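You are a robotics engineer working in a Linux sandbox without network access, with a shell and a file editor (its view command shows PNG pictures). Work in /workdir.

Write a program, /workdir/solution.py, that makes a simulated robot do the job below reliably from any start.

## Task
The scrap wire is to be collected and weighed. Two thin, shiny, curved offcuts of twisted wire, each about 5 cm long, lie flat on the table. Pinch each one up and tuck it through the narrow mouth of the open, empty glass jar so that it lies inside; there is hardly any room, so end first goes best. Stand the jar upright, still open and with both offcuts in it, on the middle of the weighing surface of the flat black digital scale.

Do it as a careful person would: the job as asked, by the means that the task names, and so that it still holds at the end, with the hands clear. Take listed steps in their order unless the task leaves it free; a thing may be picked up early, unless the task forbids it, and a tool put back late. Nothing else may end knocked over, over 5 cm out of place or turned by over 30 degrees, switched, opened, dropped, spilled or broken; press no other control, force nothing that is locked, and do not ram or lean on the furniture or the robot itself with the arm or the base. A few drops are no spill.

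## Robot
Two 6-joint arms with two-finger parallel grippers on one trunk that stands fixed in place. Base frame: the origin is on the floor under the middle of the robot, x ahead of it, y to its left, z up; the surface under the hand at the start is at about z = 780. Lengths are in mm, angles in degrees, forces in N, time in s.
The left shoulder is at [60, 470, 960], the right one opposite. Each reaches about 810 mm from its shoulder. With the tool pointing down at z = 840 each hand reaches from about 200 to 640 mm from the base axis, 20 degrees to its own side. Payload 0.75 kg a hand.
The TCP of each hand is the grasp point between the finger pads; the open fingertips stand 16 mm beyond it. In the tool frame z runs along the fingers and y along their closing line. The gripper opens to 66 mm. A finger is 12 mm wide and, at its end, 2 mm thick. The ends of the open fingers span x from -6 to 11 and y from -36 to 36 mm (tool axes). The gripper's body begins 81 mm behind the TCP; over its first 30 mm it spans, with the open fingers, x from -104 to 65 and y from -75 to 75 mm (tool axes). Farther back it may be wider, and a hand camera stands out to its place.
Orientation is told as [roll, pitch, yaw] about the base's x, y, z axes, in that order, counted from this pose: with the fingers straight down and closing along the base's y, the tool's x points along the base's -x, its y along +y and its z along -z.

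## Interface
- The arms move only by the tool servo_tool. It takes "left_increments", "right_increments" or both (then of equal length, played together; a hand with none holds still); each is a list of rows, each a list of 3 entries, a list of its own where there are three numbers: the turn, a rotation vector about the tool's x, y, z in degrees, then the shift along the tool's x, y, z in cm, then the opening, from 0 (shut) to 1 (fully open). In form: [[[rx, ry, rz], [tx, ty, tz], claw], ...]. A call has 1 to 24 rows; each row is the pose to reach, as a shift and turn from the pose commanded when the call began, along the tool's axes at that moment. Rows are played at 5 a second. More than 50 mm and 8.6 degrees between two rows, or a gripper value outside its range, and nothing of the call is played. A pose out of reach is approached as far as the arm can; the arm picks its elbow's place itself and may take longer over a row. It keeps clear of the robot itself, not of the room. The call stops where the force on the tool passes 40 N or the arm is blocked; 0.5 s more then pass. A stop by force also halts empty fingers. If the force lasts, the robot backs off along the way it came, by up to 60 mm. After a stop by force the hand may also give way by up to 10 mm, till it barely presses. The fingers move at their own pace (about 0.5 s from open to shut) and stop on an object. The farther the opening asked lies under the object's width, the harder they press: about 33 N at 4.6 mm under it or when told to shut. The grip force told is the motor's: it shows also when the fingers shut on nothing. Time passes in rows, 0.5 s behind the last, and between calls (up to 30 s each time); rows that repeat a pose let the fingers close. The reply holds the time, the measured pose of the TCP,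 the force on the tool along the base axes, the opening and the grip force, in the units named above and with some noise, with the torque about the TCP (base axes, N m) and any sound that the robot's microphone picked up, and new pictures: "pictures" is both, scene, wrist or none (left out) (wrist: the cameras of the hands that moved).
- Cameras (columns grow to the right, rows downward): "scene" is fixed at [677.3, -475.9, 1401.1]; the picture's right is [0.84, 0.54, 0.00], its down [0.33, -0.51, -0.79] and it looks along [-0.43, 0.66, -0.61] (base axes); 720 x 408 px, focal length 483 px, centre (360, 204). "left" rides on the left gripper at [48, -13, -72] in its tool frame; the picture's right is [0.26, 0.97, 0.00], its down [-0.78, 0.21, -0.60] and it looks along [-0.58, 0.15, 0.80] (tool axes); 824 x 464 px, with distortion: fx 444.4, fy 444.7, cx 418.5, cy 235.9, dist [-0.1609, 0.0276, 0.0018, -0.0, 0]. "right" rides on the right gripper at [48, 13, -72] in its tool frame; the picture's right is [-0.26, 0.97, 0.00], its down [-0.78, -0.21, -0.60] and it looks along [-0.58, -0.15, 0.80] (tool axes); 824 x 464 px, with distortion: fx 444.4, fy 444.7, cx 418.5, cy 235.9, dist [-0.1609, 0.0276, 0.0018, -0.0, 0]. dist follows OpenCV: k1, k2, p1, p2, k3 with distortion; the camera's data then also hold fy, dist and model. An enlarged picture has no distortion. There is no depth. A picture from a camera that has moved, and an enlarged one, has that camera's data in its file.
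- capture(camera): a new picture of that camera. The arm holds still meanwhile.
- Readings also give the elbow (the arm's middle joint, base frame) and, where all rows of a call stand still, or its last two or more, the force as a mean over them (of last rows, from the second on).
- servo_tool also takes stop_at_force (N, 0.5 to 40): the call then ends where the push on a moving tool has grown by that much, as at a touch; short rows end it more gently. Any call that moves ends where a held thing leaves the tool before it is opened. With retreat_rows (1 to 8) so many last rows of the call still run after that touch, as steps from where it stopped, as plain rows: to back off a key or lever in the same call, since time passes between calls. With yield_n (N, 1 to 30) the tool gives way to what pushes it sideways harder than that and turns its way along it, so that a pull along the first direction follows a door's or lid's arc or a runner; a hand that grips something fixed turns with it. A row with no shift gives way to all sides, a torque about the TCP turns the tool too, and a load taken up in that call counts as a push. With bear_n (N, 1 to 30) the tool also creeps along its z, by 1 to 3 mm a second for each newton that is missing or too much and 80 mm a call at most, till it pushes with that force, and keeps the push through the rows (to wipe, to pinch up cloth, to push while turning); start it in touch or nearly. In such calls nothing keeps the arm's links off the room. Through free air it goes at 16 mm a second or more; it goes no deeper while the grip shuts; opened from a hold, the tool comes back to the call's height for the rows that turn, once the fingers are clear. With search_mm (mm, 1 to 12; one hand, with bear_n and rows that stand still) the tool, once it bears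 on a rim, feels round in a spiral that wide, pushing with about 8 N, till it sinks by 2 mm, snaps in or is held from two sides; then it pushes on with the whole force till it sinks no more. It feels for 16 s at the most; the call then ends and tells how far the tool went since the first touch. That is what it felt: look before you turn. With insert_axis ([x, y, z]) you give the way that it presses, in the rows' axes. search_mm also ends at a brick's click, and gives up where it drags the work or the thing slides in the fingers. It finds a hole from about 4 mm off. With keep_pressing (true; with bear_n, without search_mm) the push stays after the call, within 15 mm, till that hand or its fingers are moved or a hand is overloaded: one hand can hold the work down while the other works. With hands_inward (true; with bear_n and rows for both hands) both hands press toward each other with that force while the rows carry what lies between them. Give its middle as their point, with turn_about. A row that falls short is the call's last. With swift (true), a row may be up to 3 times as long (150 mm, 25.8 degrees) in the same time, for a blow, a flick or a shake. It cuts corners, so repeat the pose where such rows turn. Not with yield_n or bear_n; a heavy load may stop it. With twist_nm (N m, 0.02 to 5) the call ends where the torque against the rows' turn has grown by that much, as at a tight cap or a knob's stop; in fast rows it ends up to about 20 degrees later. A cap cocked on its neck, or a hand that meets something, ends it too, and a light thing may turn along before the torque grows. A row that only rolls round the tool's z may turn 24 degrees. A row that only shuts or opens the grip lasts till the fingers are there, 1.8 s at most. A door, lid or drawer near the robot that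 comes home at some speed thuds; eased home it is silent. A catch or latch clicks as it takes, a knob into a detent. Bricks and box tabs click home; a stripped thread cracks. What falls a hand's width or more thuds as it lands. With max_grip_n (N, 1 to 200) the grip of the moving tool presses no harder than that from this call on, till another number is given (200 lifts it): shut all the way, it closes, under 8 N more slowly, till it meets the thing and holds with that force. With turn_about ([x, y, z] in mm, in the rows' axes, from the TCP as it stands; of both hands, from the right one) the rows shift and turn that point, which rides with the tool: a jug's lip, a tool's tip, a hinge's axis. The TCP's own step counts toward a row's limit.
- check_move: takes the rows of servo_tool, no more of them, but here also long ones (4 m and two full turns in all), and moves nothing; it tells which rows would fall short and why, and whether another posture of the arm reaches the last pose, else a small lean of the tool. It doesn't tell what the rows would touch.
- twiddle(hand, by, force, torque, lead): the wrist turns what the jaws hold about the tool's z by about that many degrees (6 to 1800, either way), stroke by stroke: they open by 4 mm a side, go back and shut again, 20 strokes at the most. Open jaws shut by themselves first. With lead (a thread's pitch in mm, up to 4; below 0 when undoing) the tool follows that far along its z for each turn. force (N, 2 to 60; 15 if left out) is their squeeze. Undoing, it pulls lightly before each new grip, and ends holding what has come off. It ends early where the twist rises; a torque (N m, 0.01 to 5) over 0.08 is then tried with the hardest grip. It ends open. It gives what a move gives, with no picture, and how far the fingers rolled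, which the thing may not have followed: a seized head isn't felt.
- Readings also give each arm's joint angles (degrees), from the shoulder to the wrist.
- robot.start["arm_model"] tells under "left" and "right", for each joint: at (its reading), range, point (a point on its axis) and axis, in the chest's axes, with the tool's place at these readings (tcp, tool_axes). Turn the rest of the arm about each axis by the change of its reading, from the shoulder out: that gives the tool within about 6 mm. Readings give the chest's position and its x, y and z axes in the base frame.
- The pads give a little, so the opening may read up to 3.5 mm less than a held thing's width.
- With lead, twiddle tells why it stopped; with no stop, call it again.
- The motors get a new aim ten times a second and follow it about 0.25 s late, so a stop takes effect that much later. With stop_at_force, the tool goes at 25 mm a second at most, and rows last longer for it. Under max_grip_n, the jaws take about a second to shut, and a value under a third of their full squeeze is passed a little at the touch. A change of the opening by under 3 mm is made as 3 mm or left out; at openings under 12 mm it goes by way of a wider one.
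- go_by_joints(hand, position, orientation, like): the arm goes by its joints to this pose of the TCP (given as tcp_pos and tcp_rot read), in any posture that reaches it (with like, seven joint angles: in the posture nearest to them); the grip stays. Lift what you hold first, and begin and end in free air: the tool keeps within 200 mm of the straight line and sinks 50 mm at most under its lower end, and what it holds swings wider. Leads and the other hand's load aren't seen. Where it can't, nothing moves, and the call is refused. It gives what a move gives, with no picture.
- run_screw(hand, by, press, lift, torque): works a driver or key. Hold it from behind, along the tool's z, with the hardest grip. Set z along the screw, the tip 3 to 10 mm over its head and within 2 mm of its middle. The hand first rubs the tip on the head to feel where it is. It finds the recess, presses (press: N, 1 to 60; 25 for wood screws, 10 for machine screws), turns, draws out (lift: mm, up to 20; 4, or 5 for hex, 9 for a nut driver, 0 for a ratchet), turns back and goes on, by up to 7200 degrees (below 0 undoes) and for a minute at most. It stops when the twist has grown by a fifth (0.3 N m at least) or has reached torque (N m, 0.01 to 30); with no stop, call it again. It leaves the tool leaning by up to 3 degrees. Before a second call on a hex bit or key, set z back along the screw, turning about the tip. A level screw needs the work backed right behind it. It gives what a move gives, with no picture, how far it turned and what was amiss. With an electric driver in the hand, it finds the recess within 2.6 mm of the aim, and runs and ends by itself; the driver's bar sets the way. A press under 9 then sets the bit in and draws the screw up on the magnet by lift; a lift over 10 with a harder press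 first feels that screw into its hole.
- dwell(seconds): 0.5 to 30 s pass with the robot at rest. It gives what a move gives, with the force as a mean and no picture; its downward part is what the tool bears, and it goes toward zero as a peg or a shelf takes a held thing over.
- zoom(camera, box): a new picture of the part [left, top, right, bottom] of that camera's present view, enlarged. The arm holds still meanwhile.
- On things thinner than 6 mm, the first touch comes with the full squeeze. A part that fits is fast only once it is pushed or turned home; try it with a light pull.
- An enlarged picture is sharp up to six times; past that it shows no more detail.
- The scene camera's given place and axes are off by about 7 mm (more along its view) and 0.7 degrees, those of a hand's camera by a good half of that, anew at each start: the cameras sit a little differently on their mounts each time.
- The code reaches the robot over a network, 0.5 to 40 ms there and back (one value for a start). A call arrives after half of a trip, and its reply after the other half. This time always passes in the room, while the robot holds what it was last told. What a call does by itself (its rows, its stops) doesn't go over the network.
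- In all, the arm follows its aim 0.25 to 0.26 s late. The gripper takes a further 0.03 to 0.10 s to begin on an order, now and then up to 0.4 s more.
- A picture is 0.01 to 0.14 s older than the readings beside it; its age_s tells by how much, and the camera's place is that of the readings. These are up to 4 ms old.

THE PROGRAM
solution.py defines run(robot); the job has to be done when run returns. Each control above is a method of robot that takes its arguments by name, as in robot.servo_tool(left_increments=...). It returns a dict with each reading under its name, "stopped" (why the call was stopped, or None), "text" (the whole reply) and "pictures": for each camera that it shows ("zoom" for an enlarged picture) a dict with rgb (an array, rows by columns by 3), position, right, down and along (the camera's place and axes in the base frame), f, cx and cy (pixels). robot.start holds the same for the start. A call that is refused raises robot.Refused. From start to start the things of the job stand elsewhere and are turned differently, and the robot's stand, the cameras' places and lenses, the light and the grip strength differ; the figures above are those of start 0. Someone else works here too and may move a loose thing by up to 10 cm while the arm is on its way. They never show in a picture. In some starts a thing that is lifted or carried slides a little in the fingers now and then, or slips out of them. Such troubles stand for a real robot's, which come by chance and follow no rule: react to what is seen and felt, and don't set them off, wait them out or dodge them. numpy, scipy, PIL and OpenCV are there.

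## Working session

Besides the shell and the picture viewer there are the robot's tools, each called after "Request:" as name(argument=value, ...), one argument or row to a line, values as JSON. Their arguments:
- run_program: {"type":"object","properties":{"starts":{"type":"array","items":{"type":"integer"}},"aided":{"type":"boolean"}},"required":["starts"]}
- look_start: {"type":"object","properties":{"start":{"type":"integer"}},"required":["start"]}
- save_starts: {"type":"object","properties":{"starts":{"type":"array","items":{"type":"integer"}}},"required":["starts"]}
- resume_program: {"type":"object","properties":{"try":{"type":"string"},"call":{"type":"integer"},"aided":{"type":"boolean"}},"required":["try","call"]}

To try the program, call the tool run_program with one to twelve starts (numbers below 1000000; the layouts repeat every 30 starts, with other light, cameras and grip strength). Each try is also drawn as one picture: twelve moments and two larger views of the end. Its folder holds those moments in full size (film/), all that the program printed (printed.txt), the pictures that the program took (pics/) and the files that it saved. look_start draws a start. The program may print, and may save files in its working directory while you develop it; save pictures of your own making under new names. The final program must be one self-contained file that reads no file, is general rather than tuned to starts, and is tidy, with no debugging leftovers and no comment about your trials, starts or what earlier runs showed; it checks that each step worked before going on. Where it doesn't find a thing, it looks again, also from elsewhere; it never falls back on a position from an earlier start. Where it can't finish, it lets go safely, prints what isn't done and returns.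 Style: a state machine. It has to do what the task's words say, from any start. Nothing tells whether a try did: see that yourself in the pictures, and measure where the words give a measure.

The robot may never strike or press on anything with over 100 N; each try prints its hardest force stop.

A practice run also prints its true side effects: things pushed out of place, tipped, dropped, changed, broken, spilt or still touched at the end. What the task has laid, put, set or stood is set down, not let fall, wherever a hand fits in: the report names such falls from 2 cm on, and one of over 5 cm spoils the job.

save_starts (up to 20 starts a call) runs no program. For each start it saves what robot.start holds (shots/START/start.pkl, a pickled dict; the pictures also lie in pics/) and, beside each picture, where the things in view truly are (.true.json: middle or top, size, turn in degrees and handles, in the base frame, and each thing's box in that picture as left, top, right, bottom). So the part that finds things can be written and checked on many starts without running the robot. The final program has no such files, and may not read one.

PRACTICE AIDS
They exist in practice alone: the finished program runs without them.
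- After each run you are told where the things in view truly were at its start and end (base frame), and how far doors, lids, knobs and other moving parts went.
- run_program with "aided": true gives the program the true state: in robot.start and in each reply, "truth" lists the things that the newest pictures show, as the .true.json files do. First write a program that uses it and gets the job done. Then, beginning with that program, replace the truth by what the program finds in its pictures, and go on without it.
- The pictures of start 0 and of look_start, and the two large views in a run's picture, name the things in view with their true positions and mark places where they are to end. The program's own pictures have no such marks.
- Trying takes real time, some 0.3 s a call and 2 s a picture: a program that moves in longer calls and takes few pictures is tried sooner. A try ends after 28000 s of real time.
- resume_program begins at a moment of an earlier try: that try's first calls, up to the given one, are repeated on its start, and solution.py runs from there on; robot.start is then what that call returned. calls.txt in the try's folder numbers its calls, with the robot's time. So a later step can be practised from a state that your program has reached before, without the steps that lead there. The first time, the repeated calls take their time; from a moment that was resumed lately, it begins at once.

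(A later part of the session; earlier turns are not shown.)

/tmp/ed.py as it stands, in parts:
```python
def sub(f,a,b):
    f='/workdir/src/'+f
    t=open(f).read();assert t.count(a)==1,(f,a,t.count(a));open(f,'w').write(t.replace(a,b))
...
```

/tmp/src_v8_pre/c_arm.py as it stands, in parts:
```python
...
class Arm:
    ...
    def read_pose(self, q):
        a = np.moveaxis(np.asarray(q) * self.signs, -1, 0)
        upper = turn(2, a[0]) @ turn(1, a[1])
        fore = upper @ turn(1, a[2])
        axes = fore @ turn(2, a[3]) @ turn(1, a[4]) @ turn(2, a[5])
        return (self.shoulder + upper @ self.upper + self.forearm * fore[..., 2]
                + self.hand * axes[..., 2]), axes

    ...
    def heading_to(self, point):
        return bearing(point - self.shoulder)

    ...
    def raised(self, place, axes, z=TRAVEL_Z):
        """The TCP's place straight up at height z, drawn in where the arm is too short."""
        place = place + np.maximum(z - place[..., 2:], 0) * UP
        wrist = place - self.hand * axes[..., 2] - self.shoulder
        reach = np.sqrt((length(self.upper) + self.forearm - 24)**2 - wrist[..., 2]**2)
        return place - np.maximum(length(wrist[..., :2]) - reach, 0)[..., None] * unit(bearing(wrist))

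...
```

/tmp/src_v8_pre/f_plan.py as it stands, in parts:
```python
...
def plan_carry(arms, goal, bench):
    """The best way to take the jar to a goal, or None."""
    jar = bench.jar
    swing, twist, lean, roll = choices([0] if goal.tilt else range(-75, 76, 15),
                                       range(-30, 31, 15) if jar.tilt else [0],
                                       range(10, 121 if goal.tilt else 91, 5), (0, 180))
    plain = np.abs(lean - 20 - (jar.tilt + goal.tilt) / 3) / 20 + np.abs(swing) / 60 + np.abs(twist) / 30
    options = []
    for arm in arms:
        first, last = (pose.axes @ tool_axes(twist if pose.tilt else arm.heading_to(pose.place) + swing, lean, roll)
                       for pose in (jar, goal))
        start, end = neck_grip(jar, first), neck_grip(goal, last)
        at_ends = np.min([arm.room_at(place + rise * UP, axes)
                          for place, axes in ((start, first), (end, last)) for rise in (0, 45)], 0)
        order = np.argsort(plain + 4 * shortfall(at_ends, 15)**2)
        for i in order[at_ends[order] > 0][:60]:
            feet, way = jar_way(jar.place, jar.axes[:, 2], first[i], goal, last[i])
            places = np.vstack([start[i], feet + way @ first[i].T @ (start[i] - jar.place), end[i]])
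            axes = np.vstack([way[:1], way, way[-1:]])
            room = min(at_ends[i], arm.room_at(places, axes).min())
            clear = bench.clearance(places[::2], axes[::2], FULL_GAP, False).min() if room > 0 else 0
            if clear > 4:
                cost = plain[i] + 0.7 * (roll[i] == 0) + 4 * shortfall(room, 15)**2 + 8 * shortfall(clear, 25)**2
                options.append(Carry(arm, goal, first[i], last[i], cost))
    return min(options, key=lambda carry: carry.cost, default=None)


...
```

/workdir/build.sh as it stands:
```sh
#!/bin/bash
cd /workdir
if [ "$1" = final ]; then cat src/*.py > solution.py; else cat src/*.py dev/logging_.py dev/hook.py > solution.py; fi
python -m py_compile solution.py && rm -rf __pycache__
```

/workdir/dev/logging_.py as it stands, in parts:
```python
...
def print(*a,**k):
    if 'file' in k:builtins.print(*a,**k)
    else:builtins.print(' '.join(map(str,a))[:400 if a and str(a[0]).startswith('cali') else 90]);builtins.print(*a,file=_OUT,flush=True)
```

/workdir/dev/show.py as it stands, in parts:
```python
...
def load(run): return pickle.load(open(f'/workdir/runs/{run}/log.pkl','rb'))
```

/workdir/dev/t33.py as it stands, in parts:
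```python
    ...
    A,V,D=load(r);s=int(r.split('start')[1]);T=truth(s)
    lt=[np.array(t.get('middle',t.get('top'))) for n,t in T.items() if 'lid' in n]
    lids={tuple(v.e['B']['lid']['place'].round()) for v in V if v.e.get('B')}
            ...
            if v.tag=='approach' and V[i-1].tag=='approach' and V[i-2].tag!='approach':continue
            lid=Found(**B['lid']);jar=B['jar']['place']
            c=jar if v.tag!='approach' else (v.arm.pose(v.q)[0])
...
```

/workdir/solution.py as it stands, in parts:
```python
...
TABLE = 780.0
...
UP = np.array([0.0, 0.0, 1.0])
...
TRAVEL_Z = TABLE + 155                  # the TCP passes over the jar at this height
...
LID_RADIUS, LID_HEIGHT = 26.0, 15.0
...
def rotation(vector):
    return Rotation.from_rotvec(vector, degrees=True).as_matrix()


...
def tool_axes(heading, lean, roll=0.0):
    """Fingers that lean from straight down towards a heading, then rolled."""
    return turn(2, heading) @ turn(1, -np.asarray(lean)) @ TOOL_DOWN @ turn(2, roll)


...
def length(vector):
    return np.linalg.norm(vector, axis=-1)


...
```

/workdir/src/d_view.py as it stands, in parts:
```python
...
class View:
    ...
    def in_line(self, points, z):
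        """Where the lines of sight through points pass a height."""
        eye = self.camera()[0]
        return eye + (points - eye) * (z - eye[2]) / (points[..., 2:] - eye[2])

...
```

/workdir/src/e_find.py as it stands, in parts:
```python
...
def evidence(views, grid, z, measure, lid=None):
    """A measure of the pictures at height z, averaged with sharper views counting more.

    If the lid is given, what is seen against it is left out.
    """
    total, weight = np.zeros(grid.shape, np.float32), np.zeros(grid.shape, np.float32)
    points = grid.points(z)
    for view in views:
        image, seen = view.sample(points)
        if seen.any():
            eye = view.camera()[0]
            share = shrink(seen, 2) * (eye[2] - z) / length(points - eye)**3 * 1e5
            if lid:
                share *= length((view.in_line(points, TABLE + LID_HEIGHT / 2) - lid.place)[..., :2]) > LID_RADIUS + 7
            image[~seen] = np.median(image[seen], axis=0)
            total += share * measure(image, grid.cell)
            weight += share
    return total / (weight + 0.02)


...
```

```bash
cd /workdir && python -c "
import json;print(json.load(open('shots/0/pics/000_scene.true.json')))" | cut -c1-1800; ls shots
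```

```text
{'time_s': 0.0, 'things': [{'name': 'twisted copper offcut', 'centre': [507.0, -66.0, 781.0], 'size': [49.0, 18.0, 4.0], 'yaw': -25.0, 'tilt': 0, 'foot_top_z': [779.0, 784.0], 'box': [401, 345, 421, 367]}, {'name': 'empty bead jar', 'centre': [509.0, 105.0, 826.0], 'size': [62.0, 62.0, 93.0], 'yaw': 4.0, 'tilt': 0, 'foot_top_z': [780.0, 873.0], 'box': [443, 238, 484, 298]}, {'name': 'twisted brass offcut', 'centre': [340.0, 38.0, 781.0], 'size': [49.0, 18.0, 4.0], 'yaw': 6.0, 'tilt': 0, 'foot_top_z': [779.0, 784.0], 'box': [348, 264, 371, 276]}, {'name': 'bead scale pan', 'top': [438.0, 250.0, 798.0], 'size': [146.0, 140.0], 'yaw': -90.0}, {'name': 'lid of the empty bead jar', 'centre': [320.0, -100.0, 787.0], 'size': [53.0, 52.0, 15.0], 'yaw': -90.0, 'tilt': 0, 'foot_top_z': [780.0, 795.0], 'box': [285, 299, 318, 330]}, {'name': 'bead scale tare button', 'centre': [334.0, 195.0, 799.0], 'handles': [[334.0, 195.0, 801.0]], 'moves': 'slides', 'axis': [0.0, 0.0, -1.0], 'now': -0.0, 'shut_open': [0.0, 2.0], 'box': [394, 213, 403, 220]}, {'name': 'bead scale', 'centre': [420.0, 250.0, 789.0], 'size': [170.0, 220.0, 18.0], 'yaw': -90.0, 'tilt': 0, 'foot_top_z': [780.0, 798.0], 'box': [384, 183, 514, 262]}, {'name': 'coiler crank', 'centre': [605.0, 312.0, 899.0], 'handles': [[605.0, 290.0, 910.0]], 'moves': 'turns', 'axis': [0.0, -1.0, 0.0], 'pivot': [605.0, 400.0, 865.0], 'now': 0.0, 'shut_open': [0.0, 360.0], 'box': [556, 165, 582, 208]}, {'name': 'tree pendant in its resin mould', 'centre': [605.0, -45.0, 786.0], 'size': [48.0, 48.0, 12.0], 'yaw': -90.0, 'tilt': 0, 'foot_top_z': [780.0, 792.0], 'box': [463, 357, 498, 391]}]}
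0
1
10
11
12
13
14
15
16
17
18
19
2
20
21
22
23
24
25
26
27
28
29
3
30
31
32
33
34
35
36
37
38
39
4
5
6
7
8
9
```

```bash
cd /workdir && sed -i "s/t.get('middle',t.get('top'))/t['centre']/" dev/t33.py && (timeout 560 python dev/t33.py 026 024 023 > /tmp/a.txt 2>&1 & timeout 560 python dev/t33.py 014 016 > /tmp/b.txt 2>&1; wait; cat /tmp/a.txt /tmp/b.txt)
```

```text
026_start120 lid err [2.0]
026_start121 lid err [6.4]
026_start122 lid err [4.5]
026_start123 lid err [2.0]
    22 aim known [390. -18.] old [389.5 -17.6] 0.72 new [389.5 -17.6] 0.63
    23 tuck known [390. -18.] old [389.5 -17.6] 0.65 new [389.1 -17.6] 0.53
    28 aim known [390. -18.] old [389.5 -17.9] 0.55 new [389.5 -17.9] 0.46
    29 tuck known [389. -18.] old [389.1 -17.9] 0.48 new [389.5 -17.9] 0.43
026_start124 lid err [2.8]
026_start125 lid err [10.0]
    17 approach known [460.  59.] old [305.8 -90.9] 0.03 new [305.  -90.5] 0.02
026_start126 lid err [5.0]
    17 approach known [347. -79.] old [347.4 -78.9] 0.27 new [535.  -37.9] 0.12
    20 count known [347. -79.] old [345.8 -51.3] 0.16 new [ 267.8 -105.5] 0.02
    40 approach known [348. -82.] old [347.8 -81.7] 0.28 new [534.4 -38.5] 0.12
    43 count known [348. -82.] old [347.2 -52.2] 0.14 new [339.8 -33.2] 0.02
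    63 approach known [319. 120.] old [348.2 -83.3] 0.21 new [534.8 -40.3] 0.07
    88 approach known [318. 120.] old [345.7 -46.4] 0.20 new [315.5 118. ] 0.11
026_start127 lid err [2.2]
    42 approach known [ 370. -113.] old [ 370.1 -113.2] 0.31 new [ 417.9 -108.2] 0.10
    43 count known [ 370. -113.] old [ 330.5 -111. ] 0.05 new [314.3 -64.6] 0.07
    44 count known [ 370. -113.] old [ 338.1 -110.4] 0.03 new [302.5 -58.6] 0.04
    45 count known [ 370. -113.] old [ 349.1 -110. ] 0.09 new [359.7 -53.6] 0.07
026_start128 lid err [4.0]
    17 approach known [326.  69.] old [336.6 -76.3] 0.09 new [257.6 -88.9] 0.04
    23 approach known [326.  68.] old [366.1 -93.1] 0.03 new [437.7 -23.1] 0.03
026_start129 lid err [4.5]
    37 approach known [451. 104.] old [ 396.  -120.7] 0.11 new [352.4 -59.1] 0.02
    45 approach known [360.  98.] old [410.4 -51.2] 0.02 new [335.4 -85. ] 0.04
026_start130 lid err [0.0]
    17 approach known [404.  90.] old [349.2 -59.5] 0.12 new [ 250.2 -143.9] 0.01
026_start131 lid err [2.2]
024_start114 lid err [2.8]
024_start115 lid err [8.0]
    17 approach known [434.  17.] old [ 339.8 -163.6] 0.08 new [ 449.8 -189.8] 0.05
024_start17 lid err [6.0]
023_start103 lid err [1.0, 1.0]
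023_start115 lid err [7.0]
    17 approach known [363.  39.] old [ 340.2 -163.2] 0.08 new [ 449.8 -189.8] 0.05
023_start2 lid err [4.5]
023_start29 lid err [4.0]
    23 approach known [519. -59.] old [ 345.8 -108.3] 0.17 new [297.  -50.9] 0.08
    44 approach known [519. -60.] old [ 339.5 -127.5] 0.25 new [ 349.5 -153.1] 0.04
023_start8 lid err [7.0]
    17 approach known [275. 110.] old [ 335.7 -105.5] 0.06 new [390.5 -58.7] 0.01
Traceback (most recent call last):
  File "/workdir/dev/t33.py", line 12, in <module>
    if v.tag in('approach','aim','tuck','count','grasp_jar') and B and not B['jar']['tilt']:
                                                                           ~~~~~~~~^^^^^^^^
KeyError: 'tilt'
```

```bash
cd /workdir && sed -i "s/not B\['jar'\]\['tilt'\]/not B['jar'].get('tilt')/; s/lid=Found(\*\*B\['lid'\])/lid=Found(B['lid']['place'],0,1)/" dev/t33.py && (timeout 570 python dev/t33.py 014 016 022 > /tmp/a.txt 2>&1 & timeout 570 python dev/t33.py 011 013 015 > /tmp/b.txt 2>&1; wait; cat /tmp/a.txt /tmp/b.txt | awk '/lid err/{e=e" "$NF; r=$1; next} /old/{n=split($0,p,"] "); split(p[3],o," "); if(o[1]+0>0.2) print r, $0; next} {print} END{print e}')
```

```text
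014_start116     17 approach known [511. -10.] old [ 351.8 -116.9] 0.25 new [539.  -82.3] 0.08
016_start42     17 approach known [413.  94.] old [ 364.4 -115.6] 0.26 new [429.2  -0.8] 0.05
016_start66     17 approach known [349. -75.] old [349.3 -74.5] 0.29 new [534.7 -38.9] 0.08
013_start75     17 approach known [439.  75.] old [348.4 -55.4] 0.23 new [442.6 -90.2] 0.03
015_start42     17 approach known [ 363. -117.] old [ 363.2 -116.6] 0.26 new [ 509.2 -101.4] 0.01
015_start42     40 approach known [411.  94.] old [ 362.9 -116.6] 0.26 new [ 509.1 -102.6] 0.01
015_start66     17 approach known [349. -74.] old [349.3 -74.2] 0.29 new [535.7 -37.2] 0.09
015_start70     16 count known [374.  -4.] old [373.6  -4. ] 0.61 new [373.6  -4. ] 0.54
015_start70     22 count known [374.  -3.] old [374.   -3.4] 0.67 new [374.   -3.4] 0.63
015_start70     28 count known [374.  -4.] old [373.7  -3.7] 0.66 new [373.7  -3.3] 0.62
 [1.0] [6.7] [1.0] [6.3] [2.2] [2.0] [2.0] [2.0] [2.0] [] [2.0] [4.5] [7.0] [4.0] [1.0] [2.0] 2.0] [2.8] 4.5] [2.0] [2.0] [1.4] [7.3] 4.5] [4.0] [6.0] [2.0] [4.0] [1.0] [6.3] [2.0] [3.0] [2.0] [4.5] [4.5] [2.8] [] [2.0] [4.0] [2.0] [5.7] [2.0] [7.0] [2.0] [2.0] [2.2] 4.5] 4.5] [2.8]
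```

```bash
cd /workdir && ./build.sh final && awk 'length>115{print FILENAME": "FNR": "length}' solution.py; python - <<'EOF'
import ast,re,collections
src=open('/workdir/solution.py').read();t=ast.parse(src)
names=set()
for n in ast.walk(t):
    if isinstance(n,(ast.FunctionDef,ast.ClassDef)):names.add(n.name)
    if isinstance(n,ast.Name) and isinstance(n.ctx,ast.Store):names.add(n.id)
    if isinstance(n,ast.Attribute) and isinstance(n.ctx,ast.Store):names.add(n.attr)
    if isinstance(n,(ast.Import,ast.ImportFrom)):names|={a.asname or a.name for a in n.names}
    if isinstance(n,ast.arg):names.add(n.arg)
w=collections.Counter(re.findall(r'\w+',src))
print([n for n in names if w[n]<2])
# unused locals/args
for f in ast.walk(t):
    if isinstance(f,ast.FunctionDef):
        st={n.id for n in ast.walk(f) if isinstance(n,ast.Name) and isinstance(n.ctx,ast.Store)}|{a.arg for a in f.args.args}
        ld={n.id for n in ast.walk(f) if isinstance(n,ast.Name) and isinstance(n.ctx,ast.Load)}
        if st-ld-{'_','self'}:print(f.name,st-ld-{'_','self'})
EOF
grep -n "error=\|z=TRAVEL_Z\|\.raised(\|\.pose(.*,.*)" solution.py; grep -n -i "open(\|start [0-9]\|trial\|debug\|pickle\|TODO" solution.py
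```

```text
solution.py: 531: 117
solution.py: 1124: 116
['inspect', 'unhook', 'check_scale', 'lay_down', 'survey', 'choose', 'grasp_jar', 'give_up', 'withdraw', 'recover', 'approach']
follow {'lead'}
199:    def pose(self, q=None, error=None):
224:    def raised(self, place, axes, z=TRAVEL_Z):
942:        place, axes = self.pose(Found(np.zeros(3), 0.0, 1.0))
1003:        top = arm.raised(place, axes)
1244:            ends.append(arm.joints(place + share * (arm.raised(place, axes) - place), axes))
1249:            lowest = placed(np.vstack([BODY, finger_points(arm.gap)]), *arm.pose(arch))[..., 2].min(1)
1445:        self.travel(arm, arm.joints(arm.raised(place, axes), axes))
```

```bash
cd /workdir && grep -n "pose(.*error\|error=" dev/hook.py dev/logging_.py dev/off.py; cat > /tmp/p2.py <<'EOF'
exec(open('/tmp/ed.py').read())
sub('c_arm.py','''    def pose(self, q=None, error=None):
        """True place and axes of the TCP."""
        error = self.error if error is None else error
        place, axes = self.read_pose((self.q if q is None else q) + error[:6])
        tilt = rotation(np.r_[error[15:17], 0])
        return (place - self.shoulder) @ tilt.T + self.shoulder + error[12:15], tilt @ axes
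''','''    def pose(self, q=None):
        """True place and axes of the TCP."""
        place, axes = self.read_pose((self.q if q is None else q) + self.error[:6])
        tilt = rotation(np.r_[self.error[15:17], 0])
        return (place - self.shoulder) @ tilt.T + self.shoulder + self.error[12:15], tilt @ axes
''')
sub('c_arm.py','''    def raised(self, place, axes, z=TRAVEL_Z):
        """The TCP's place straight up at height z, drawn in where the arm is too short."""
        place = place + np.maximum(z - place[..., 2:], 0) * UP
''','''    def raised(self, place, axes):
        """The TCP's place straight up at travel height, drawn in where the arm is too short."""
        place = place + np.maximum(TRAVEL_Z - place[..., 2:], 0) * UP
''')
sub('e_find.py','''                share *= length((view.in_line(points, TABLE + LID_HEIGHT / 2) - lid.place)[..., :2]) > LID_RADIUS + 7
''','''                behind = view.in_line(points, TABLE + LID_HEIGHT / 2)
                share *= length((behind - lid.place)[..., :2]) > LID_RADIUS + 7
''')
sub('f_plan.py','''        first, last = (pose.axes @ tool_axes(twist if pose.tilt else arm.heading_to(pose.place) + swing, lean, roll)
                       for pose in (jar, goal))
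''','''        first, last = (pose.axes @ tool_axes(twist if pose.tilt else arm.heading_to(pose.place) + swing,
                                             lean, roll) for pose in (jar, goal))
''')
EOF
python /tmp/p2.py && ./build.sh && python -c "import ast;ast.parse(open('solution.py').read())" && rm -rf /tmp/src_v8 && cp -r src /tmp/src_v8 && df -h /workdir | tail -1
```

```text
dev/logging_.py:9:    v=_look(self);_LOG.append(dict(side=self.side,q=v.q,gap=v.gap,picture=v.picture,error=self.error.copy(),tag=_TAG[0]));dbg('  look',len(_LOG)-1,self.side,_TAG[0]);return v
dev/off.py:13:    for a,er in zip(A.values(),D['errors']):a.error=er
/dev/vda        252G   15G   67G  18% /
```

Request:
run_program(
  starts=[132,133,134,135,136,137,138,139,140,141,142,143],
)

```text
start 132: the program ran to its end; ended at 320 s after 176 calls; force stops 0; side effects: none; picture: runs/027_start132/film.png
truly, at the start (base frame, mm): twisted copper offcut middle [466.0, -164.0, 781.0], turned -137.0 degrees; empty bead jar middle [413.0, 91.0, 826.0], turned -169.0 degrees; twisted brass offcut middle [500.0, -59.0, 781.0], turned -100.0 degrees; bead scale pan top [438.0, 250.0, 798.0], turned -90.0 degrees; lid of the empty bead jar middle [320.0, -100.0, 787.0], turned -90.0 degrees; bead scale tare button middle [334.0, 195.0, 799.0], slid to -0.0 (shut 0.0, open 2.0); bead scale middle [420.0, 250.0, 789.0], turned -90.0 degrees; coiler crank middle [605.0, 312.0, 899.0], turned to 0.0 degrees (shut 0.0, open 360.0)
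truly, at the end (base frame, mm): twisted copper offcut middle [434.0, 242.0, 803.0], turned 146.0 degrees; empty bead jar middle [438.0, 246.0, 844.0], turned -151.0 degrees; twisted brass offcut middle [438.0, 248.0, 805.0], turned 52.0 degrees; bead scale pan top [438.0, 250.0, 798.0], turned -90.0 degrees; coiler crank middle [605.0, 312.0, 899.0], turned to 0.0 degrees (shut 0.0, open 360.0); trailing bead plant middle [603.0, -397.0, 837.0], turned -90.0 degrees; flat copper tree middle [608.0, -511.0, 821.0], turned -90.0 degrees; bead scale middle [420.0, 250.0, 789.0], turned -90.0 degrees; little copper tree middle [611.0, -603.0, 820.0], turned -90.0 degrees; bead scale tare button middle [334.0, 195.0, 799.0], slid to -0.0 (shut 0.0, open 2.0); coiler reel middle [678.0, 400.0, 820.0], turned to 0.0 degrees (shut 0.0, open 360.0); mixed chip tree middle [710.0, -417.0, 843.0], turned -90.0 degrees; small bead plant middle [592.0, -685.0, 815.0], turned -90.0 degrees; lime bead wisteria middle [712.0, -544.0, 850.0], turned -90.0 degrees; lacy copper tree middle [651.0, -289.0, 846.0], turned -90.0 degrees; dusting brush middle [605.0, 680.0, 788.0], turned -90.0 degrees
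truly, parts that move: bead scale tare button slides from 0 (shut) to 2 (open) mm: -0 at the start, -0 to -0 on the way, -0 at the end; coiler crank turns from 0 (shut) to 360 (open) degrees: 0 at the start, 0 to 0 on the way, 0 at the end; coiler reel turns from 0 (shut) to 360 (open) degrees: 0 at the start, 0 to 0 on the way, 0 at the end; turntable switch slides from 0 (shut) to 16 (open) mm: 0 at the start, 0 to 0 on the way, 0 at the end
cali surv coun choo appr pinc lift aim tuck coun choo appr pinc lift aim lay_ surv coun choo appr pinc lift aim tuck coun choo chec gras carr coun choo insp with

start 133: the program ran to its end; ended at 234 s after 135 calls; force stops 1, the hardest at 40 N; side effects: none; picture: runs/027_start133/film.png
truly, at the start (base frame, mm): twisted copper offcut middle [457.0, -65.0, 781.0], turned 105.0 degrees; empty bead jar middle [515.0, 81.0, 826.0], turned 127.0 degrees; twisted brass offcut middle [310.0, 66.0, 781.0], turned 50.0 degrees; bead scale pan top [438.0, 250.0, 798.0], turned -90.0 degrees; lid of the empty bead jar middle [320.0, -100.0, 787.0], turned -90.0 degrees; bead scale tare button middle [334.0, 195.0, 799.0], slid to -0.0 (shut 0.0, open 2.0); bead scale middle [420.0, 250.0, 789.0], turned -90.0 degrees; coiler crank middle [605.0, 312.0, 899.0], turned to 0.0 degrees (shut 0.0, open 360.0); tree pendant in its resin mould middle [605.0, -45.0, 786.0], turned -90.0 degrees
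truly, at the end (base frame, mm): twisted copper offcut middle [431.0, 248.0, 805.0], turned -136.0 degrees; empty bead jar middle [436.0, 246.0, 844.0], turned 145.0 degrees; twisted brass offcut middle [442.0, 249.0, 803.0], turned -55.0 degrees; bead scale pan top [438.0, 250.0, 798.0], turned -90.0 degrees; coiler crank middle [605.0, 312.0, 899.0], turned to 0.0 degrees (shut 0.0, open 360.0); trailing bead plant middle [603.0, -397.0, 837.0], turned -90.0 degrees; flat copper tree middle [608.0, -511.0, 821.0], turned -90.0 degrees; bead scale middle [420.0, 250.0, 789.0], turned -90.0 degrees; little copper tree middle [611.0, -604.0, 820.0], turned -90.0 degrees; bead scale tare button middle [334.0, 195.0, 799.0], slid to -0.0 (shut 0.0, open 2.0); coiler reel middle [678.0, 400.0, 820.0], turned to 0.0 degrees (shut 0.0, open 360.0); mixed chip tree middle [710.0, -417.0, 843.0], turned -90.0 degrees; small bead plant middle [592.0, -686.0, 815.0], turned -90.0 degrees; lime bead wisteria middle [712.0, -544.0, 850.0], turned -90.0 degrees; lacy copper tree middle [651.0, -289.0, 846.0], turned -90.0 degrees
truly, parts that move: bead scale tare button slides from 0 (shut) to 2 (open) mm: -0 at the start, -0 to -0 on the way, -0 at the end; coiler crank turns from 0 (shut) to 360 (open) degrees: 0 at the start, 0 to 0 on the way, 0 at the end; coiler reel turns from 0 (shut) to 360 (open) degrees: 0 at the start, 0 to 0 on the way, 0 at the end; turntable switch slides from 0 (shut) to 16 (open) mm: 0 at the start, 0 to 0 on the way, 0 at the end
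Trouble in PINCH: stopped in row 1 (left hand): the force on the tool passed its limit at 
cali surv coun choo appr pinc reco lift aim tuck coun choo appr pinc lift aim tuck coun choo chec gras carr coun choo chec gras carr coun choo insp with

start 134: the program ran to its end; ended at 209 s after 115 calls; force stops 0; side effects: none; picture: runs/027_start134/film.png
truly, at the start (base frame, mm): twisted copper offcut middle [538.0, -7.0, 781.0], turned -19.0 degrees; empty bead jar middle [485.0, 116.0, 826.0], turned -88.0 degrees; twisted brass offcut middle [364.0, 133.0, 781.0], turned 5.0 degrees; bead scale pan top [488.0, 300.0, 798.0], turned -90.0 degrees; bead scale tare button middle [384.0, 245.0, 799.0], slid to -0.0 (shut 0.0, open 2.0); lid of the empty bead jar middle [370.0, -50.0, 787.0], turned -90.0 degrees; bead scale middle [470.0, 300.0, 789.0], turned -90.0 degrees; coiler crank middle [655.0, 362.0, 899.0], turned to 0.0 degrees (shut 0.0, open 360.0)
truly, at the end (base frame, mm): twisted copper offcut middle [490.0, 297.0, 803.0], turned 144.0 degrees; empty bead jar middle [489.0, 296.0, 844.0], turned -70.0 degrees; twisted brass offcut middle [480.0, 295.0, 805.0], turned -79.0 degrees; bead scale pan top [488.0, 300.0, 798.0], turned -90.0 degrees; coiler crank middle [655.0, 362.0, 899.0], turned to 0.0 degrees (shut 0.0, open 360.0); bead scale middle [470.0, 300.0, 789.0], turned -90.0 degrees; bead scale tare button middle [384.0, 245.0, 799.0], slid to -0.0 (shut 0.0, open 2.0); flat copper tree middle [658.0, -461.0, 821.0], turned -90.0 degrees; trailing bead plant middle [653.0, -347.0, 837.0], turned -90.0 degrees; little copper tree middle [661.0, -554.0, 820.0], turned -90.0 degrees; small bead plant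 middle [642.0, -636.0, 815.0], turned -90.0 degrees; coiler reel middle [728.0, 450.0, 820.0], turned to 0.0 degrees (shut 0.0, open 360.0)
truly, parts that move: bead scale tare button slides from 0 (shut) to 2 (open) mm: -0 at the start, -0 to -0 on the way, -0 at the end; coiler crank turns from 0 (shut) to 360 (open) degrees: 0 at the start, 0 to 0 on the way, 0 at the end; coiler reel turns from 0 (shut) to 360 (open) degrees: 0 at the start, 0 to 0 on the way, 0 at the end; turntable switch slides from 0 (shut) to 16 (open) mm: 0 at the start, 0 to 0 on the way, 0 at the end
cali surv coun choo appr pinc lift aim tuck coun choo appr pinc lift aim tuck coun choo chec gras carr coun choo insp with

start 135: the program ran to its end; ended at 212 s after 116 calls; force stops 0; side effects: none; picture: runs/027_start135/film.png
truly, at the start (base frame, mm): twisted copper offcut middle [535.0, 54.0, 781.0], turned -169.0 degrees; empty bead jar middle [435.0, 140.0, 826.0], turned -116.0 degrees; twisted brass offcut middle [418.0, -94.0, 781.0], turned -81.0 degrees; bead scale pan top [438.0, 300.0, 798.0], turned -90.0 degrees; lid of the empty bead jar middle [320.0, -50.0, 787.0], turned -90.0 degrees; bead scale tare button middle [334.0, 245.0, 799.0], slid to -0.0 (shut 0.0, open 2.0); bead scale middle [420.0, 300.0, 789.0], turned -90.0 degrees; coiler crank middle [605.0, 362.0, 899.0], turned to 0.0 degrees (shut 0.0, open 360.0); tree pendant in its resin mould middle [605.0, 5.0, 786.0], turned -90.0 degrees
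truly, at the end (base frame, mm): twisted copper offcut middle [438.0, 291.0, 805.0], turned -37.0 degrees; empty bead jar middle [438.0, 295.0, 844.0], turned -99.0 degrees; twisted brass offcut middle [447.0, 287.0, 803.0], turned 55.0 degrees; bead scale pan top [438.0, 300.0, 798.0], turned -90.0 degrees; coiler crank middle [605.0, 362.0, 899.0], turned to 0.0 degrees (shut 0.0, open 360.0); bead scale middle [420.0, 300.0, 789.0], turned -90.0 degrees; flat copper tree middle [608.0, -461.0, 821.0], turned -90.0 degrees; trailing bead plant middle [603.0, -347.0, 837.0], turned -90.0 degrees; bead scale tare button middle [334.0, 245.0, 799.0], slid to -0.0 (shut 0.0, open 2.0); little copper tree middle [611.0, -553.0, 820.0], turned -90.0 degrees; small bead plant middle [592.0, -635.0, 815.0], turned -90.0 degrees; coiler reel middle [678.0, 450.0, 820.0], turned to 0.0 degrees (shut 0.0, open 360.0); lime bead wisteria middle [712.0, -494.0, 850.0], turned -90.0 degrees; mixed chip tree middle [710.0, -367.0, 843.0], turned -90.0 degrees; bronze bead tree middle [698.0, -587.0, 820.0], turned -90.0 degrees; black chip tree middle [676.0, -687.0, 838.0], turned -90.0 degrees
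truly, parts that move: bead scale tare button slides from 0 (shut) to 2 (open) mm: -0 at the start, -0 to -0 on the way, -0 at the end; coiler crank turns from 0 (shut) to 360 (open) degrees: 0 at the start, 0 to 0 on the way, 0 at the end; coiler reel turns from 0 (shut) to 360 (open) degrees: 0 at the start, 0 to 0 on the way, 0 at the end; turntable switch slides from 0 (shut) to 16 (open) mm: 0 at the start, 0 to 0 on the way, 0 at the end
cali surv coun choo appr pinc lift aim tuck coun choo appr pinc lift aim tuck coun choo chec gras carr coun choo insp with

start 136: the program ran to its end; ended at 289 s after 158 calls; force stops 0; side effects: none; picture: runs/027_start136/film.png
truly, at the start (base frame, mm): twisted copper offcut middle [402.0, -147.0, 781.0], turned 135.0 degrees; empty bead jar middle [475.0, -52.0, 826.0], turned -20.0 degrees; twisted brass offcut middle [364.0, 83.0, 781.0], turned -101.0 degrees; bead scale pan top [438.0, 250.0, 798.0], turned -90.0 degrees; bead scale tare button middle [334.0, 195.0, 799.0], slid to -0.0 (shut 0.0, open 2.0); lid of the empty bead jar middle [320.0, -100.0, 787.0], turned -90.0 degrees; bead scale middle [420.0, 250.0, 789.0], turned -90.0 degrees; coiler crank middle [605.0, 312.0, 899.0], turned to 0.0 degrees (shut 0.0, open 360.0); tree pendant in its resin mould middle [605.0, -45.0, 786.0], turned -90.0 degrees; lacy copper tree middle [651.0, -289.0, 846.0], turned -90.0 degrees; trailing bead plant middle [603.0, -397.0, 837.0], turned -90.0 degrees; pliers middle [671.0, 32.0, 788.0], turned 0.0 degrees
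truly, at the end (base frame, mm): twisted copper offcut middle [445.0, 251.0, 805.0], turned 71.0 degrees; empty bead jar middle [441.0, 250.0, 844.0], turned -1.0 degrees; twisted brass offcut middle [452.0, 250.0, 803.0], turned -90.0 degrees; bead scale pan top [438.0, 250.0, 798.0], turned -90.0 degrees; trailing bead plant middle [603.0, -397.0, 837.0], turned -90.0 degrees; flat copper tree middle [608.0, -511.0, 821.0], turned -90.0 degrees; bead scale middle [420.0, 250.0, 789.0], turned -90.0 degrees; little copper tree middle [611.0, -604.0, 820.0], turned -90.0 degrees; bead scale tare button middle [334.0, 195.0, 799.0], slid to -0.0 (shut 0.0, open 2.0); mixed chip tree middle [710.0, -417.0, 843.0], turned -90.0 degrees; small bead plant middle [592.0, -686.0, 815.0], turned -90.0 degrees; lime bead wisteria middle [712.0, -544.0, 850.0], turned -90.0 degrees; lacy copper tree middle [651.0, -289.0, 846.0], turned -90.0 degrees
truly, parts that move: bead scale tare button slides from 0 (shut) to 2 (open) mm: -0 at the start, -0 to -0 on the way, -0 at the end; coiler crank turns from 0 (shut) to 360 (open) degrees: 0 at the start, 0 to 0 on the way, 0 at the end; coiler reel turns from 0 (shut) to 360 (open) degrees: 0 at the start, 0 to 0 on the way, 0 at the end; turntable switch slides from 0 (shut) to 16 (open) mm: 0 at the start, 0 to 0 on the way, 0 at the end
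cali surv coun choo appr pinc lift aim tuck coun choo appr surv coun choo appr pinc lift aim tuck coun choo chec gras carr coun choo insp with

start 137: the program ran to its end; ended at 215 s after 119 calls; force stops 0; side effects: none; picture: runs/027_start137/film.png
truly, at the start (base frame, mm): empty bead jar middle [462.0, 130.0, 826.0], turned -35.0 degrees; twisted brass offcut middle [340.0, 74.0, 781.0], turned -81.0 degrees; bead scale pan top [488.0, 300.0, 798.0], turned -90.0 degrees; bead scale tare button middle [384.0, 245.0, 799.0], slid to -0.0 (shut 0.0, open 2.0); bead scale middle [470.0, 300.0, 789.0], turned -90.0 degrees; small bead plant middle [642.0, -635.0, 815.0], turned -90.0 degrees; garnet chip tree middle [662.0, -741.0, 821.0], turned -90.0 degrees; coiler crank middle [655.0, 362.0, 899.0], turned to 0.0 degrees (shut 0.0, open 360.0); little copper tree middle [661.0, -553.0, 820.0], turned -90.0 degrees; black chip tree middle [726.0, -687.0, 838.0], turned -90.0 degrees; flat copper tree middle [658.0, -461.0, 821.0], turned -90.0 degrees; amber chip tree middle [694.0, -819.0, 862.0], turned -90.0 degrees; bronze bead tree middle [748.0, -587.0, 820.0], turned -90.0 degrees; bead lavender pot middle [657.0, -877.0, 833.0], turned -90.0 degrees
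truly, at the end (base frame, mm): twisted copper offcut middle [489.0, 295.0, 803.0], turned 167.0 degrees; empty bead jar middle [488.0, 297.0, 844.0], turned 0.0 degrees; twisted brass offcut middle [484.0, 295.0, 805.0], turned 125.0 degrees; bead scale pan top [488.0, 300.0, 798.0], turned -90.0 degrees; coiler crank middle [655.0, 362.0, 899.0], turned to 0.0 degrees (shut 0.0, open 360.0); bead scale middle [470.0, 300.0, 789.0], turned -90.0 degrees; bead scale tare button middle [384.0, 245.0, 799.0], slid to -0.0 (shut 0.0, open 2.0); flat copper tree middle [658.0, -461.0, 821.0], turned -90.0 degrees; trailing bead plant middle [653.0, -347.0, 837.0], turned -90.0 degrees; little copper tree middle [661.0, -553.0, 820.0], turned -90.0 degrees; small bead plant middle [642.0, -635.0, 815.0], turned -90.0 degrees; coiler reel middle [728.0, 450.0, 820.0], turned to 0.0 degrees (shut 0.0, open 360.0)
truly, parts that move: bead scale tare button slides from 0 (shut) to 2 (open) mm: -0 at the start, -0 to -0 on the way, -0 at the end; coiler crank turns from 0 (shut) to 360 (open) degrees: 0 at the start, 0 to 0 on the way, 0 at the end; coiler reel turns from 0 (shut) to 360 (open) degrees: 0 at the start, 0 to 0 on the way, 0 at the end; turntable switch slides from 0 (shut) to 16 (open) mm: 0 at the start, 0 to 0 on the way, 0 at the end
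cali surv coun choo appr pinc lift aim aim tuck coun choo appr pinc lift aim tuck coun choo chec gras carr coun choo insp with

start 138: the program ran to its end; ended at 293 s after 162 calls; force stops 0; side effects: none; picture: runs/027_start138/film.png
truly, at the start (base frame, mm): twisted copper offcut middle [355.0, 49.0, 781.0], turned -18.0 degrees; empty bead jar middle [513.0, 82.0, 826.0], turned -44.0 degrees; twisted brass offcut middle [276.0, 111.0, 781.0], turned -139.0 degrees; bead scale pan top [438.0, 300.0, 798.0], turned -90.0 degrees; lid of the empty bead jar middle [320.0, -50.0, 787.0], turned -90.0 degrees; bead scale tare button middle [334.0, 245.0, 799.0], slid to -0.0 (shut 0.0, open 2.0); bead scale middle [420.0, 300.0, 789.0], turned -90.0 degrees; coiler crank middle [605.0, 362.0, 899.0], turned to 0.0 degrees (shut 0.0, open 360.0); tree pendant in its resin mould middle [605.0, 5.0, 786.0], turned -90.0 degrees
truly, at the end (base frame, mm): twisted copper offcut middle [445.0, 303.0, 803.0], turned 123.0 degrees; empty bead jar middle [439.0, 298.0, 844.0], turned -26.0 degrees; twisted brass offcut middle [433.0, 294.0, 803.0], turned 130.0 degrees; bead scale pan top [438.0, 300.0, 798.0], turned -90.0 degrees; coiler crank middle [605.0, 362.0, 899.0], turned to 0.0 degrees (shut 0.0, open 360.0); bead scale middle [420.0, 300.0, 789.0], turned -90.0 degrees; flat copper tree middle [608.0, -461.0, 821.0], turned -90.0 degrees; trailing bead plant middle [603.0, -347.0, 837.0], turned -90.0 degrees; bead scale tare button middle [334.0, 245.0, 799.0], slid to -0.0 (shut 0.0, open 2.0); little copper tree middle [611.0, -553.0, 820.0], turned -90.0 degrees; small bead plant middle [592.0, -635.0, 815.0],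 turned -90.0 degrees; coiler reel middle [678.0, 450.0, 820.0], turned to 0.0 degrees (shut 0.0, open 360.0); lime bead wisteria middle [712.0, -494.0, 850.0], turned -90.0 degrees; mixed chip tree middle [710.0, -367.0, 843.0], turned -90.0 degrees; bronze bead tree middle [698.0, -587.0, 820.0], turned -90.0 degrees; black chip tree middle [676.0, -687.0, 838.0], turned -90.0 degrees
truly, parts that move: bead scale tare button slides from 0 (shut) to 2 (open) mm: -0 at the start, -0 to -0 on the way, -0 at the end; coiler crank turns from 0 (shut) to 360 (open) degrees: 0 at the start, 0 to 0 on the way, 0 at the end; coiler reel turns from 0 (shut) to 360 (open) degrees: 0 at the start, 0 to 0 on the way, 0 at the end; turntable switch slides from 0 (shut) to 16 (open) mm: 0 at the start, 0 to 0 on the way, 0 at the end
Trouble in CARRY: stopped in row 4 (left hand): the held thing left the tool; the commande
cali surv coun choo appr pinc lift aim tuck coun choo appr pinc lift aim tuck coun choo chec gras carr reco surv coun choo chec gras carr coun choo insp with

start 139: the program ran to its end; ended at 196 s after 108 calls; force stops 0; side effects: none; picture: runs/027_start139/film.png
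truly, at the start (base frame, mm): twisted copper offcut middle [463.0, -119.0, 781.0], turned -124.0 degrees; empty bead jar middle [431.0, 23.0, 826.0], turned -178.0 degrees; twisted brass offcut middle [346.0, -66.0, 781.0], turned -130.0 degrees; bead scale pan top [438.0, 200.0, 798.0], turned -90.0 degrees; bead scale tare button middle [334.0, 145.0, 799.0], slid to -0.0 (shut 0.0, open 2.0); lid of the empty bead jar middle [320.0, -150.0, 787.0], turned -90.0 degrees; bead scale middle [420.0, 200.0, 789.0], turned -90.0 degrees; coiler crank middle [605.0, 262.0, 899.0], turned to 0.0 degrees (shut 0.0, open 360.0); tree pendant in its resin mould middle [605.0, -95.0, 786.0], turned -90.0 degrees; lacy copper tree middle [651.0, -339.0, 846.0], turned -90.0 degrees
truly, at the end (base frame, mm): twisted copper offcut middle [440.0, 200.0, 803.0], turned 68.0 degrees; empty bead jar middle [440.0, 199.0, 844.0], turned -163.0 degrees; twisted brass offcut middle [436.0, 199.0, 806.0], turned 57.0 degrees; bead scale pan top [438.0, 200.0, 798.0], turned -90.0 degrees; trailing bead plant middle [603.0, -447.0, 837.0], turned -90.0 degrees; coiler crank middle [605.0, 262.0, 899.0], turned to 0.0 degrees (shut 0.0, open 360.0); flat copper tree middle [608.0, -561.0, 821.0], turned -90.0 degrees; bead scale middle [420.0, 200.0, 789.0], turned -90.0 degrees; dusting brush middle [605.0, 630.0, 788.0], turned -90.0 degrees; mixed chip tree middle [710.0, -467.0, 843.0], turned -90.0 degrees; lacy copper tree middle [651.0, -339.0, 846.0], turned -90.0 degrees; little copper tree middle [611.0, -653.0, 820.0], turned -90.0 degrees; coiler reel middle [678.0, 350.0, 820.0], turned to 0.0 degrees (shut 0.0, open 360.0); lime bead wisteria middle [712.0, -594.0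, 850.0], turned -90.0 degrees; bead scale tare button middle [334.0, 145.0, 799.0], slid to -0.0 (shut 0.0, open 2.0); small bead plant middle [592.0, -735.0, 815.0], turned -90.0 degrees
truly, parts that move: bead scale tare button slides from 0 (shut) to 2 (open) mm: -0 at the start, -0 to -0 on the way, -0 at the end; coiler crank turns from 0 (shut) to 360 (open) degrees: 0 at the start, 0 to 0 on the way, 0 at the end; coiler reel turns from 0 (shut) to 360 (open) degrees: 0 at the start, 0 to 0 on the way, 0 at the end; turntable switch slides from 0 (shut) to 16 (open) mm: 0 at the start, 0 to 0 on the way, 0 at the end; turntable plate turns from 0 (shut) to 360 (open) degrees: 0 at the start, 0 to 0 on the way, 0 at the end
cali surv coun choo appr pinc lift aim tuck coun choo appr pinc lift aim tuck coun choo chec gras carr coun choo insp with

start 140: the program ran to its end; ended at 216 s after 117 calls; force stops 0; side effects: none; picture: runs/027_start140/film.png
truly, at the start (base frame, mm): twisted copper offcut middle [427.0, -71.0, 781.0], turned -117.0 degrees; empty bead jar middle [470.0, 109.0, 826.0], turned 128.0 degrees; twisted brass offcut middle [448.0, 21.0, 781.0], turned 113.0 degrees; bead scale pan top [438.0, 250.0, 798.0], turned -90.0 degrees; bead scale tare button middle [334.0, 195.0, 799.0], slid to -0.0 (shut 0.0, open 2.0); lid of the empty bead jar middle [320.0, -100.0, 787.0], turned -90.0 degrees; bead scale middle [420.0, 250.0, 789.0], turned -90.0 degrees; coiler crank middle [605.0, 312.0, 899.0], turned to 0.0 degrees (shut 0.0, open 360.0); tree pendant in its resin mould middle [605.0, -45.0, 786.0], turned -90.0 degrees
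truly, at the end (base frame, mm): twisted copper offcut middle [426.0, 246.0, 808.0], turned 108.0 degrees; empty bead jar middle [437.0, 249.0, 844.0], turned 139.0 degrees; twisted brass offcut middle [441.0, 253.0, 803.0], turned -34.0 degrees; bead scale pan top [438.0, 250.0, 798.0], turned -90.0 degrees; coiler crank middle [605.0, 312.0, 899.0], turned to 0.0 degrees (shut 0.0, open 360.0); trailing bead plant middle [603.0, -397.0, 837.0], turned -90.0 degrees; flat copper tree middle [608.0, -511.0, 821.0], turned -90.0 degrees; bead scale middle [420.0, 250.0, 789.0], turned -90.0 degrees; little copper tree middle [611.0, -603.0, 820.0], turned -90.0 degrees; bead scale tare button middle [334.0, 195.0, 799.0], slid to -0.0 (shut 0.0, open 2.0); coiler reel middle [678.0, 400.0, 820.0], turned to 0.0 degrees (shut 0.0, open 360.0); mixed chip tree middle [710.0, -417.0, 843.0], turned -90.0 degrees; small bead plant middle [592.0, -685.0, 815.0], turned -90.0 degrees; lime bead wisteria middle [712.0, -544.0, 850.0], turned -90.0 degrees; dusting brush middle [605.0, 680.0, 788.0], turned -90.0 degrees; lacy copper tree middle [651.0, -289.0, 846.0], turned -90.0 degrees
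truly, parts that move: bead scale tare button slides from 0 (shut) to 2 (open) mm: -0 at the start, -0 to -0 on the way, -0 at the end; coiler crank turns from 0 (shut) to 360 (open) degrees: 0 at the start, 0 to 0 on the way, 0 at the end; coiler reel turns from 0 (shut) to 360 (open) degrees: 0 at the start, 0 to 0 on the way, 0 at the end; turntable switch slides from 0 (shut) to 16 (open) mm: 0 at the start, 0 to 0 on the way, 0 at the end
cali surv coun choo appr pinc lift aim tuck coun choo appr pinc lift aim tuck coun choo chec gras carr coun choo insp with

start 141: the program ran to its end; ended at 423 s after 229 calls; force stops 0; side effects: none; picture: runs/027_start141/film.png
truly, at the start (base frame, mm): twisted copper offcut middle [385.0, -66.0, 781.0], turned -46.0 degrees; empty bead jar middle [441.0, 102.0, 826.0], turned 84.0 degrees; twisted brass offcut middle [512.0, -1.0, 781.0], turned -58.0 degrees; bead scale pan top [438.0, 250.0, 798.0], turned -90.0 degrees; lid of the empty bead jar middle [320.0, -100.0, 787.0], turned -90.0 degrees; bead scale tare button middle [334.0, 195.0, 799.0], slid to -0.0 (shut 0.0, open 2.0); bead scale middle [420.0, 250.0, 789.0], turned -90.0 degrees; coiler crank middle [605.0, 312.0, 899.0], turned to 0.0 degrees (shut 0.0, open 360.0); tree pendant in its resin mould middle [605.0, -45.0, 786.0], turned -90.0 degrees
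truly, at the end (base frame, mm): twisted copper offcut middle [437.0, 253.0, 803.0], turned 13.0 degrees; empty bead jar middle [439.0, 246.0, 844.0], turned 96.0 degrees; twisted brass offcut middle [442.0, 252.0, 805.0], turned 155.0 degrees; bead scale pan top [438.0, 250.0, 798.0], turned -90.0 degrees; coiler crank middle [605.0, 312.0, 899.0], turned to 0.0 degrees (shut 0.0, open 360.0); trailing bead plant middle [603.0, -397.0, 837.0], turned -90.0 degrees; flat copper tree middle [608.0, -511.0, 821.0], turned -90.0 degrees; bead scale middle [420.0, 250.0, 789.0], turned -90.0 degrees; little copper tree middle [611.0, -604.0, 820.0], turned -90.0 degrees; bead scale tare button middle [334.0, 195.0, 799.0], slid to -0.0 (shut 0.0, open 2.0); coiler reel middle [678.0, 400.0, 820.0], turned to 0.0 degrees (shut 0.0, open 360.0); mixed chip tree middle [710.0, -417.0, 843.0], turned -90.0 degrees; small bead plant middle [592.0, -686.0, 815.0], turned -90.0 degrees; lime bead wisteria middle [712.0, -544.0, 850.0], turned -90.0 degrees; dusting brush middle [605.0, 680.0, 788.0], turned -90.0 degrees; turquoise sapling set in fresh resin middle [688.0, 568.0, 830.0], turned -90.0 degrees
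truly, parts that move: bead scale tare button slides from 0 (shut) to 2 (open) mm: -0 at the start, -0 to -0 on the way, -0 at the end; coiler crank turns from 0 (shut) to 360 (open) degrees: 0 at the start, 0 to 0 on the way, 0 at the end; coiler reel turns from 0 (shut) to 360 (open) degrees: 0 at the start, 0 to 0 on the way, 0 at the end; turntable switch slides from 0 (shut) to 16 (open) mm: 0 at the start, 0 to 0 on the way, 0 at the end
Trouble in CARRY: stopped in row 5 (left hand): the held thing left the tool; the commande
cali surv coun choo appr pinc lift aim tuck coun choo appr pinc lift aim lay_ surv coun choo appr pinc lift aim tuck coun choo chec gras carr reco surv coun choo chec gras carr coun choo insp with

start 142: the program ran to its end; ended at 314 s after 168 calls; force stops 0; side effects: none; picture: runs/027_start142/film.png
truly, at the start (base frame, mm): twisted copper offcut middle [507.0, -79.0, 781.0], turned -126.0 degrees; empty bead jar middle [404.0, 68.0, 826.0], turned 139.0 degrees; twisted brass offcut middle [488.0, -1.0, 781.0], turned 53.0 degrees; bead scale pan top [438.0, 250.0, 798.0], turned -90.0 degrees; bead scale tare button middle [334.0, 195.0, 799.0], slid to -0.0 (shut 0.0, open 2.0); lid of the empty bead jar middle [320.0, -100.0, 787.0], turned -90.0 degrees; bead scale middle [420.0, 250.0, 789.0], turned -90.0 degrees; coiler crank middle [605.0, 312.0, 899.0], turned to 0.0 degrees (shut 0.0, open 360.0); tree pendant in its resin mould middle [605.0, -45.0, 786.0], turned -90.0 degrees; bead dish middle [700.0, 200.0, 806.0], turned -90.0 degrees; coiler reel middle [678.0, 400.0, 820.0], turned to 0.0 degrees (shut 0.0, open 360.0)
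truly, at the end (base frame, mm): twisted copper offcut middle [438.0, 245.0, 803.0], turned 112.0 degrees; empty bead jar middle [438.0, 248.0, 844.0], turned 157.0 degrees; twisted brass offcut middle [437.0, 255.0, 805.0], turned 8.0 degrees; bead scale pan top [438.0, 250.0, 798.0], turned -90.0 degrees; coiler crank middle [605.0, 312.0, 899.0], turned to 0.0 degrees (shut 0.0, open 360.0); trailing bead plant middle [603.0, -397.0, 837.0], turned -90.0 degrees; flat copper tree middle [608.0, -511.0, 821.0], turned -90.0 degrees; bead scale middle [420.0, 250.0, 789.0], turned -90.0 degrees; little copper tree middle [611.0, -604.0, 820.0], turned -90.0 degrees; bead scale tare button middle [334.0, 195.0, 799.0], slid to -0.0 (shut 0.0, open 2.0); coiler reel middle [678.0, 400.0, 820.0], turned to 0.0 degrees (shut 0.0, open 360.0); mixed chip tree middle [710.0, -417.0, 843.0], turned -90.0 degrees; small bead plant middle [592.0, -686.0, 815.0], turned -90.0 degrees; lime bead wisteria middle [712.0, -544.0, 850.0], turned -90.0 degrees; lacy copper tree middle [651.0, -289.0, 846.0], turned -90.0 degrees; dusting brush middle [605.0, 680.0, 788.0], turned -90.0 degrees
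truly, parts that move: bead scale tare button slides from 0 (shut) to 2 (open) mm: -0 at the start, -0 to -0 on the way, -0 at the end; coiler crank turns from 0 (shut) to 360 (open) degrees: 0 at the start, 0 to 0 on the way, 0 at the end; coiler reel turns from 0 (shut) to 360 (open) degrees: 0 at the start, 0 to 0 on the way, 0 at the end; turntable switch slides from 0 (shut) to 16 (open) mm: 0 at the start, 0 to 0 on the way, 0 at the end
cali surv coun choo appr pinc lift aim tuck coun choo appr pinc lift aim lay_ surv coun choo appr pinc lift aim tuck coun choo chec gras carr coun choo insp with

start 143: the program ran to its end; ended at 212 s after 117 calls; force stops 0; side effects: none; picture: runs/027_start143/film.png
truly, at the start (base frame, mm): twisted copper offcut middle [526.0, -206.0, 781.0], turned -121.0 degrees; empty bead jar middle [529.0, 40.0, 826.0], turned 100.0 degrees; twisted brass offcut middle [424.0, -119.0, 781.0], turned -179.0 degrees; bead scale pan top [438.0, 200.0, 798.0], turned -90.0 degrees; bead scale tare button middle [334.0, 145.0, 799.0], slid to -0.0 (shut 0.0, open 2.0); bead scale middle [420.0, 200.0, 789.0], turned -90.0 degrees; lid of the empty bead jar middle [320.0, -150.0, 787.0], turned -90.0 degrees; coiler crank middle [605.0, 262.0, 899.0], turned to 0.0 degrees (shut 0.0, open 360.0); tree pendant in its resin mould middle [605.0, -95.0, 786.0], turned -90.0 degrees
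truly, at the end (base frame, mm): twisted copper offcut middle [445.0, 202.0, 803.0], turned 119.0 degrees; empty bead jar middle [438.0, 197.0, 844.0], turned 108.0 degrees; twisted brass offcut middle [433.0, 194.0, 803.0], turned -67.0 degrees; bead scale pan top [438.0, 200.0, 798.0], turned -90.0 degrees; trailing bead plant middle [603.0, -447.0, 837.0], turned -90.0 degrees; coiler crank middle [605.0, 262.0, 899.0], turned to 0.0 degrees (shut 0.0, open 360.0); flat copper tree middle [608.0, -561.0, 821.0], turned -90.0 degrees; bead scale middle [420.0, 200.0, 789.0], turned -90.0 degrees; mixed chip tree middle [710.0, -467.0, 843.0], turned -90.0 degrees; lacy copper tree middle [651.0, -339.0, 846.0], turned -90.0 degrees; little copper tree middle [611.0, -654.0, 820.0], turned -90.0 degrees; coiler reel middle [678.0, 350.0, 820.0], turned to 0.0 degrees (shut 0.0, open 360.0); lime bead wisteria middle [712.0, -594.0, 850.0], turned -90.0 degrees; small bead plant middle [592.0, -736.0, 815.0], turned -90.0 degrees; bead scale tare button middle [334.0, 145.0, 799.0], slid to -0.0 (shut 0.0, open 2.0); olive pebble tree middle [738.0, -366.0, 850.0], turned -90.0 degrees
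truly, parts that move: bead scale tare button slides from 0 (shut) to 2 (open) mm: -0 at the start, -0 to -0 on the way, -0 at the end; coiler crank turns from 0 (shut) to 360 (open) degrees: 0 at the start, 0 to 0 on the way, 0 at the end; coiler reel turns from 0 (shut) to 360 (open) degrees: 0 at the start, 0 to 0 on the way, 0 at the end; turntable switch slides from 0 (shut) to 16 (open) mm: 0 at the start, 0 to 0 on the way, 0 at the end; turntable plate turns from 0 (shut) to 360 (open) degrees: 0 at the start, 0 to 0 on the way, 0 at the end
cali surv coun choo appr pinc lift aim aim tuck coun choo appr pinc lift aim tuck coun choo chec gras carr coun choo insp with
```

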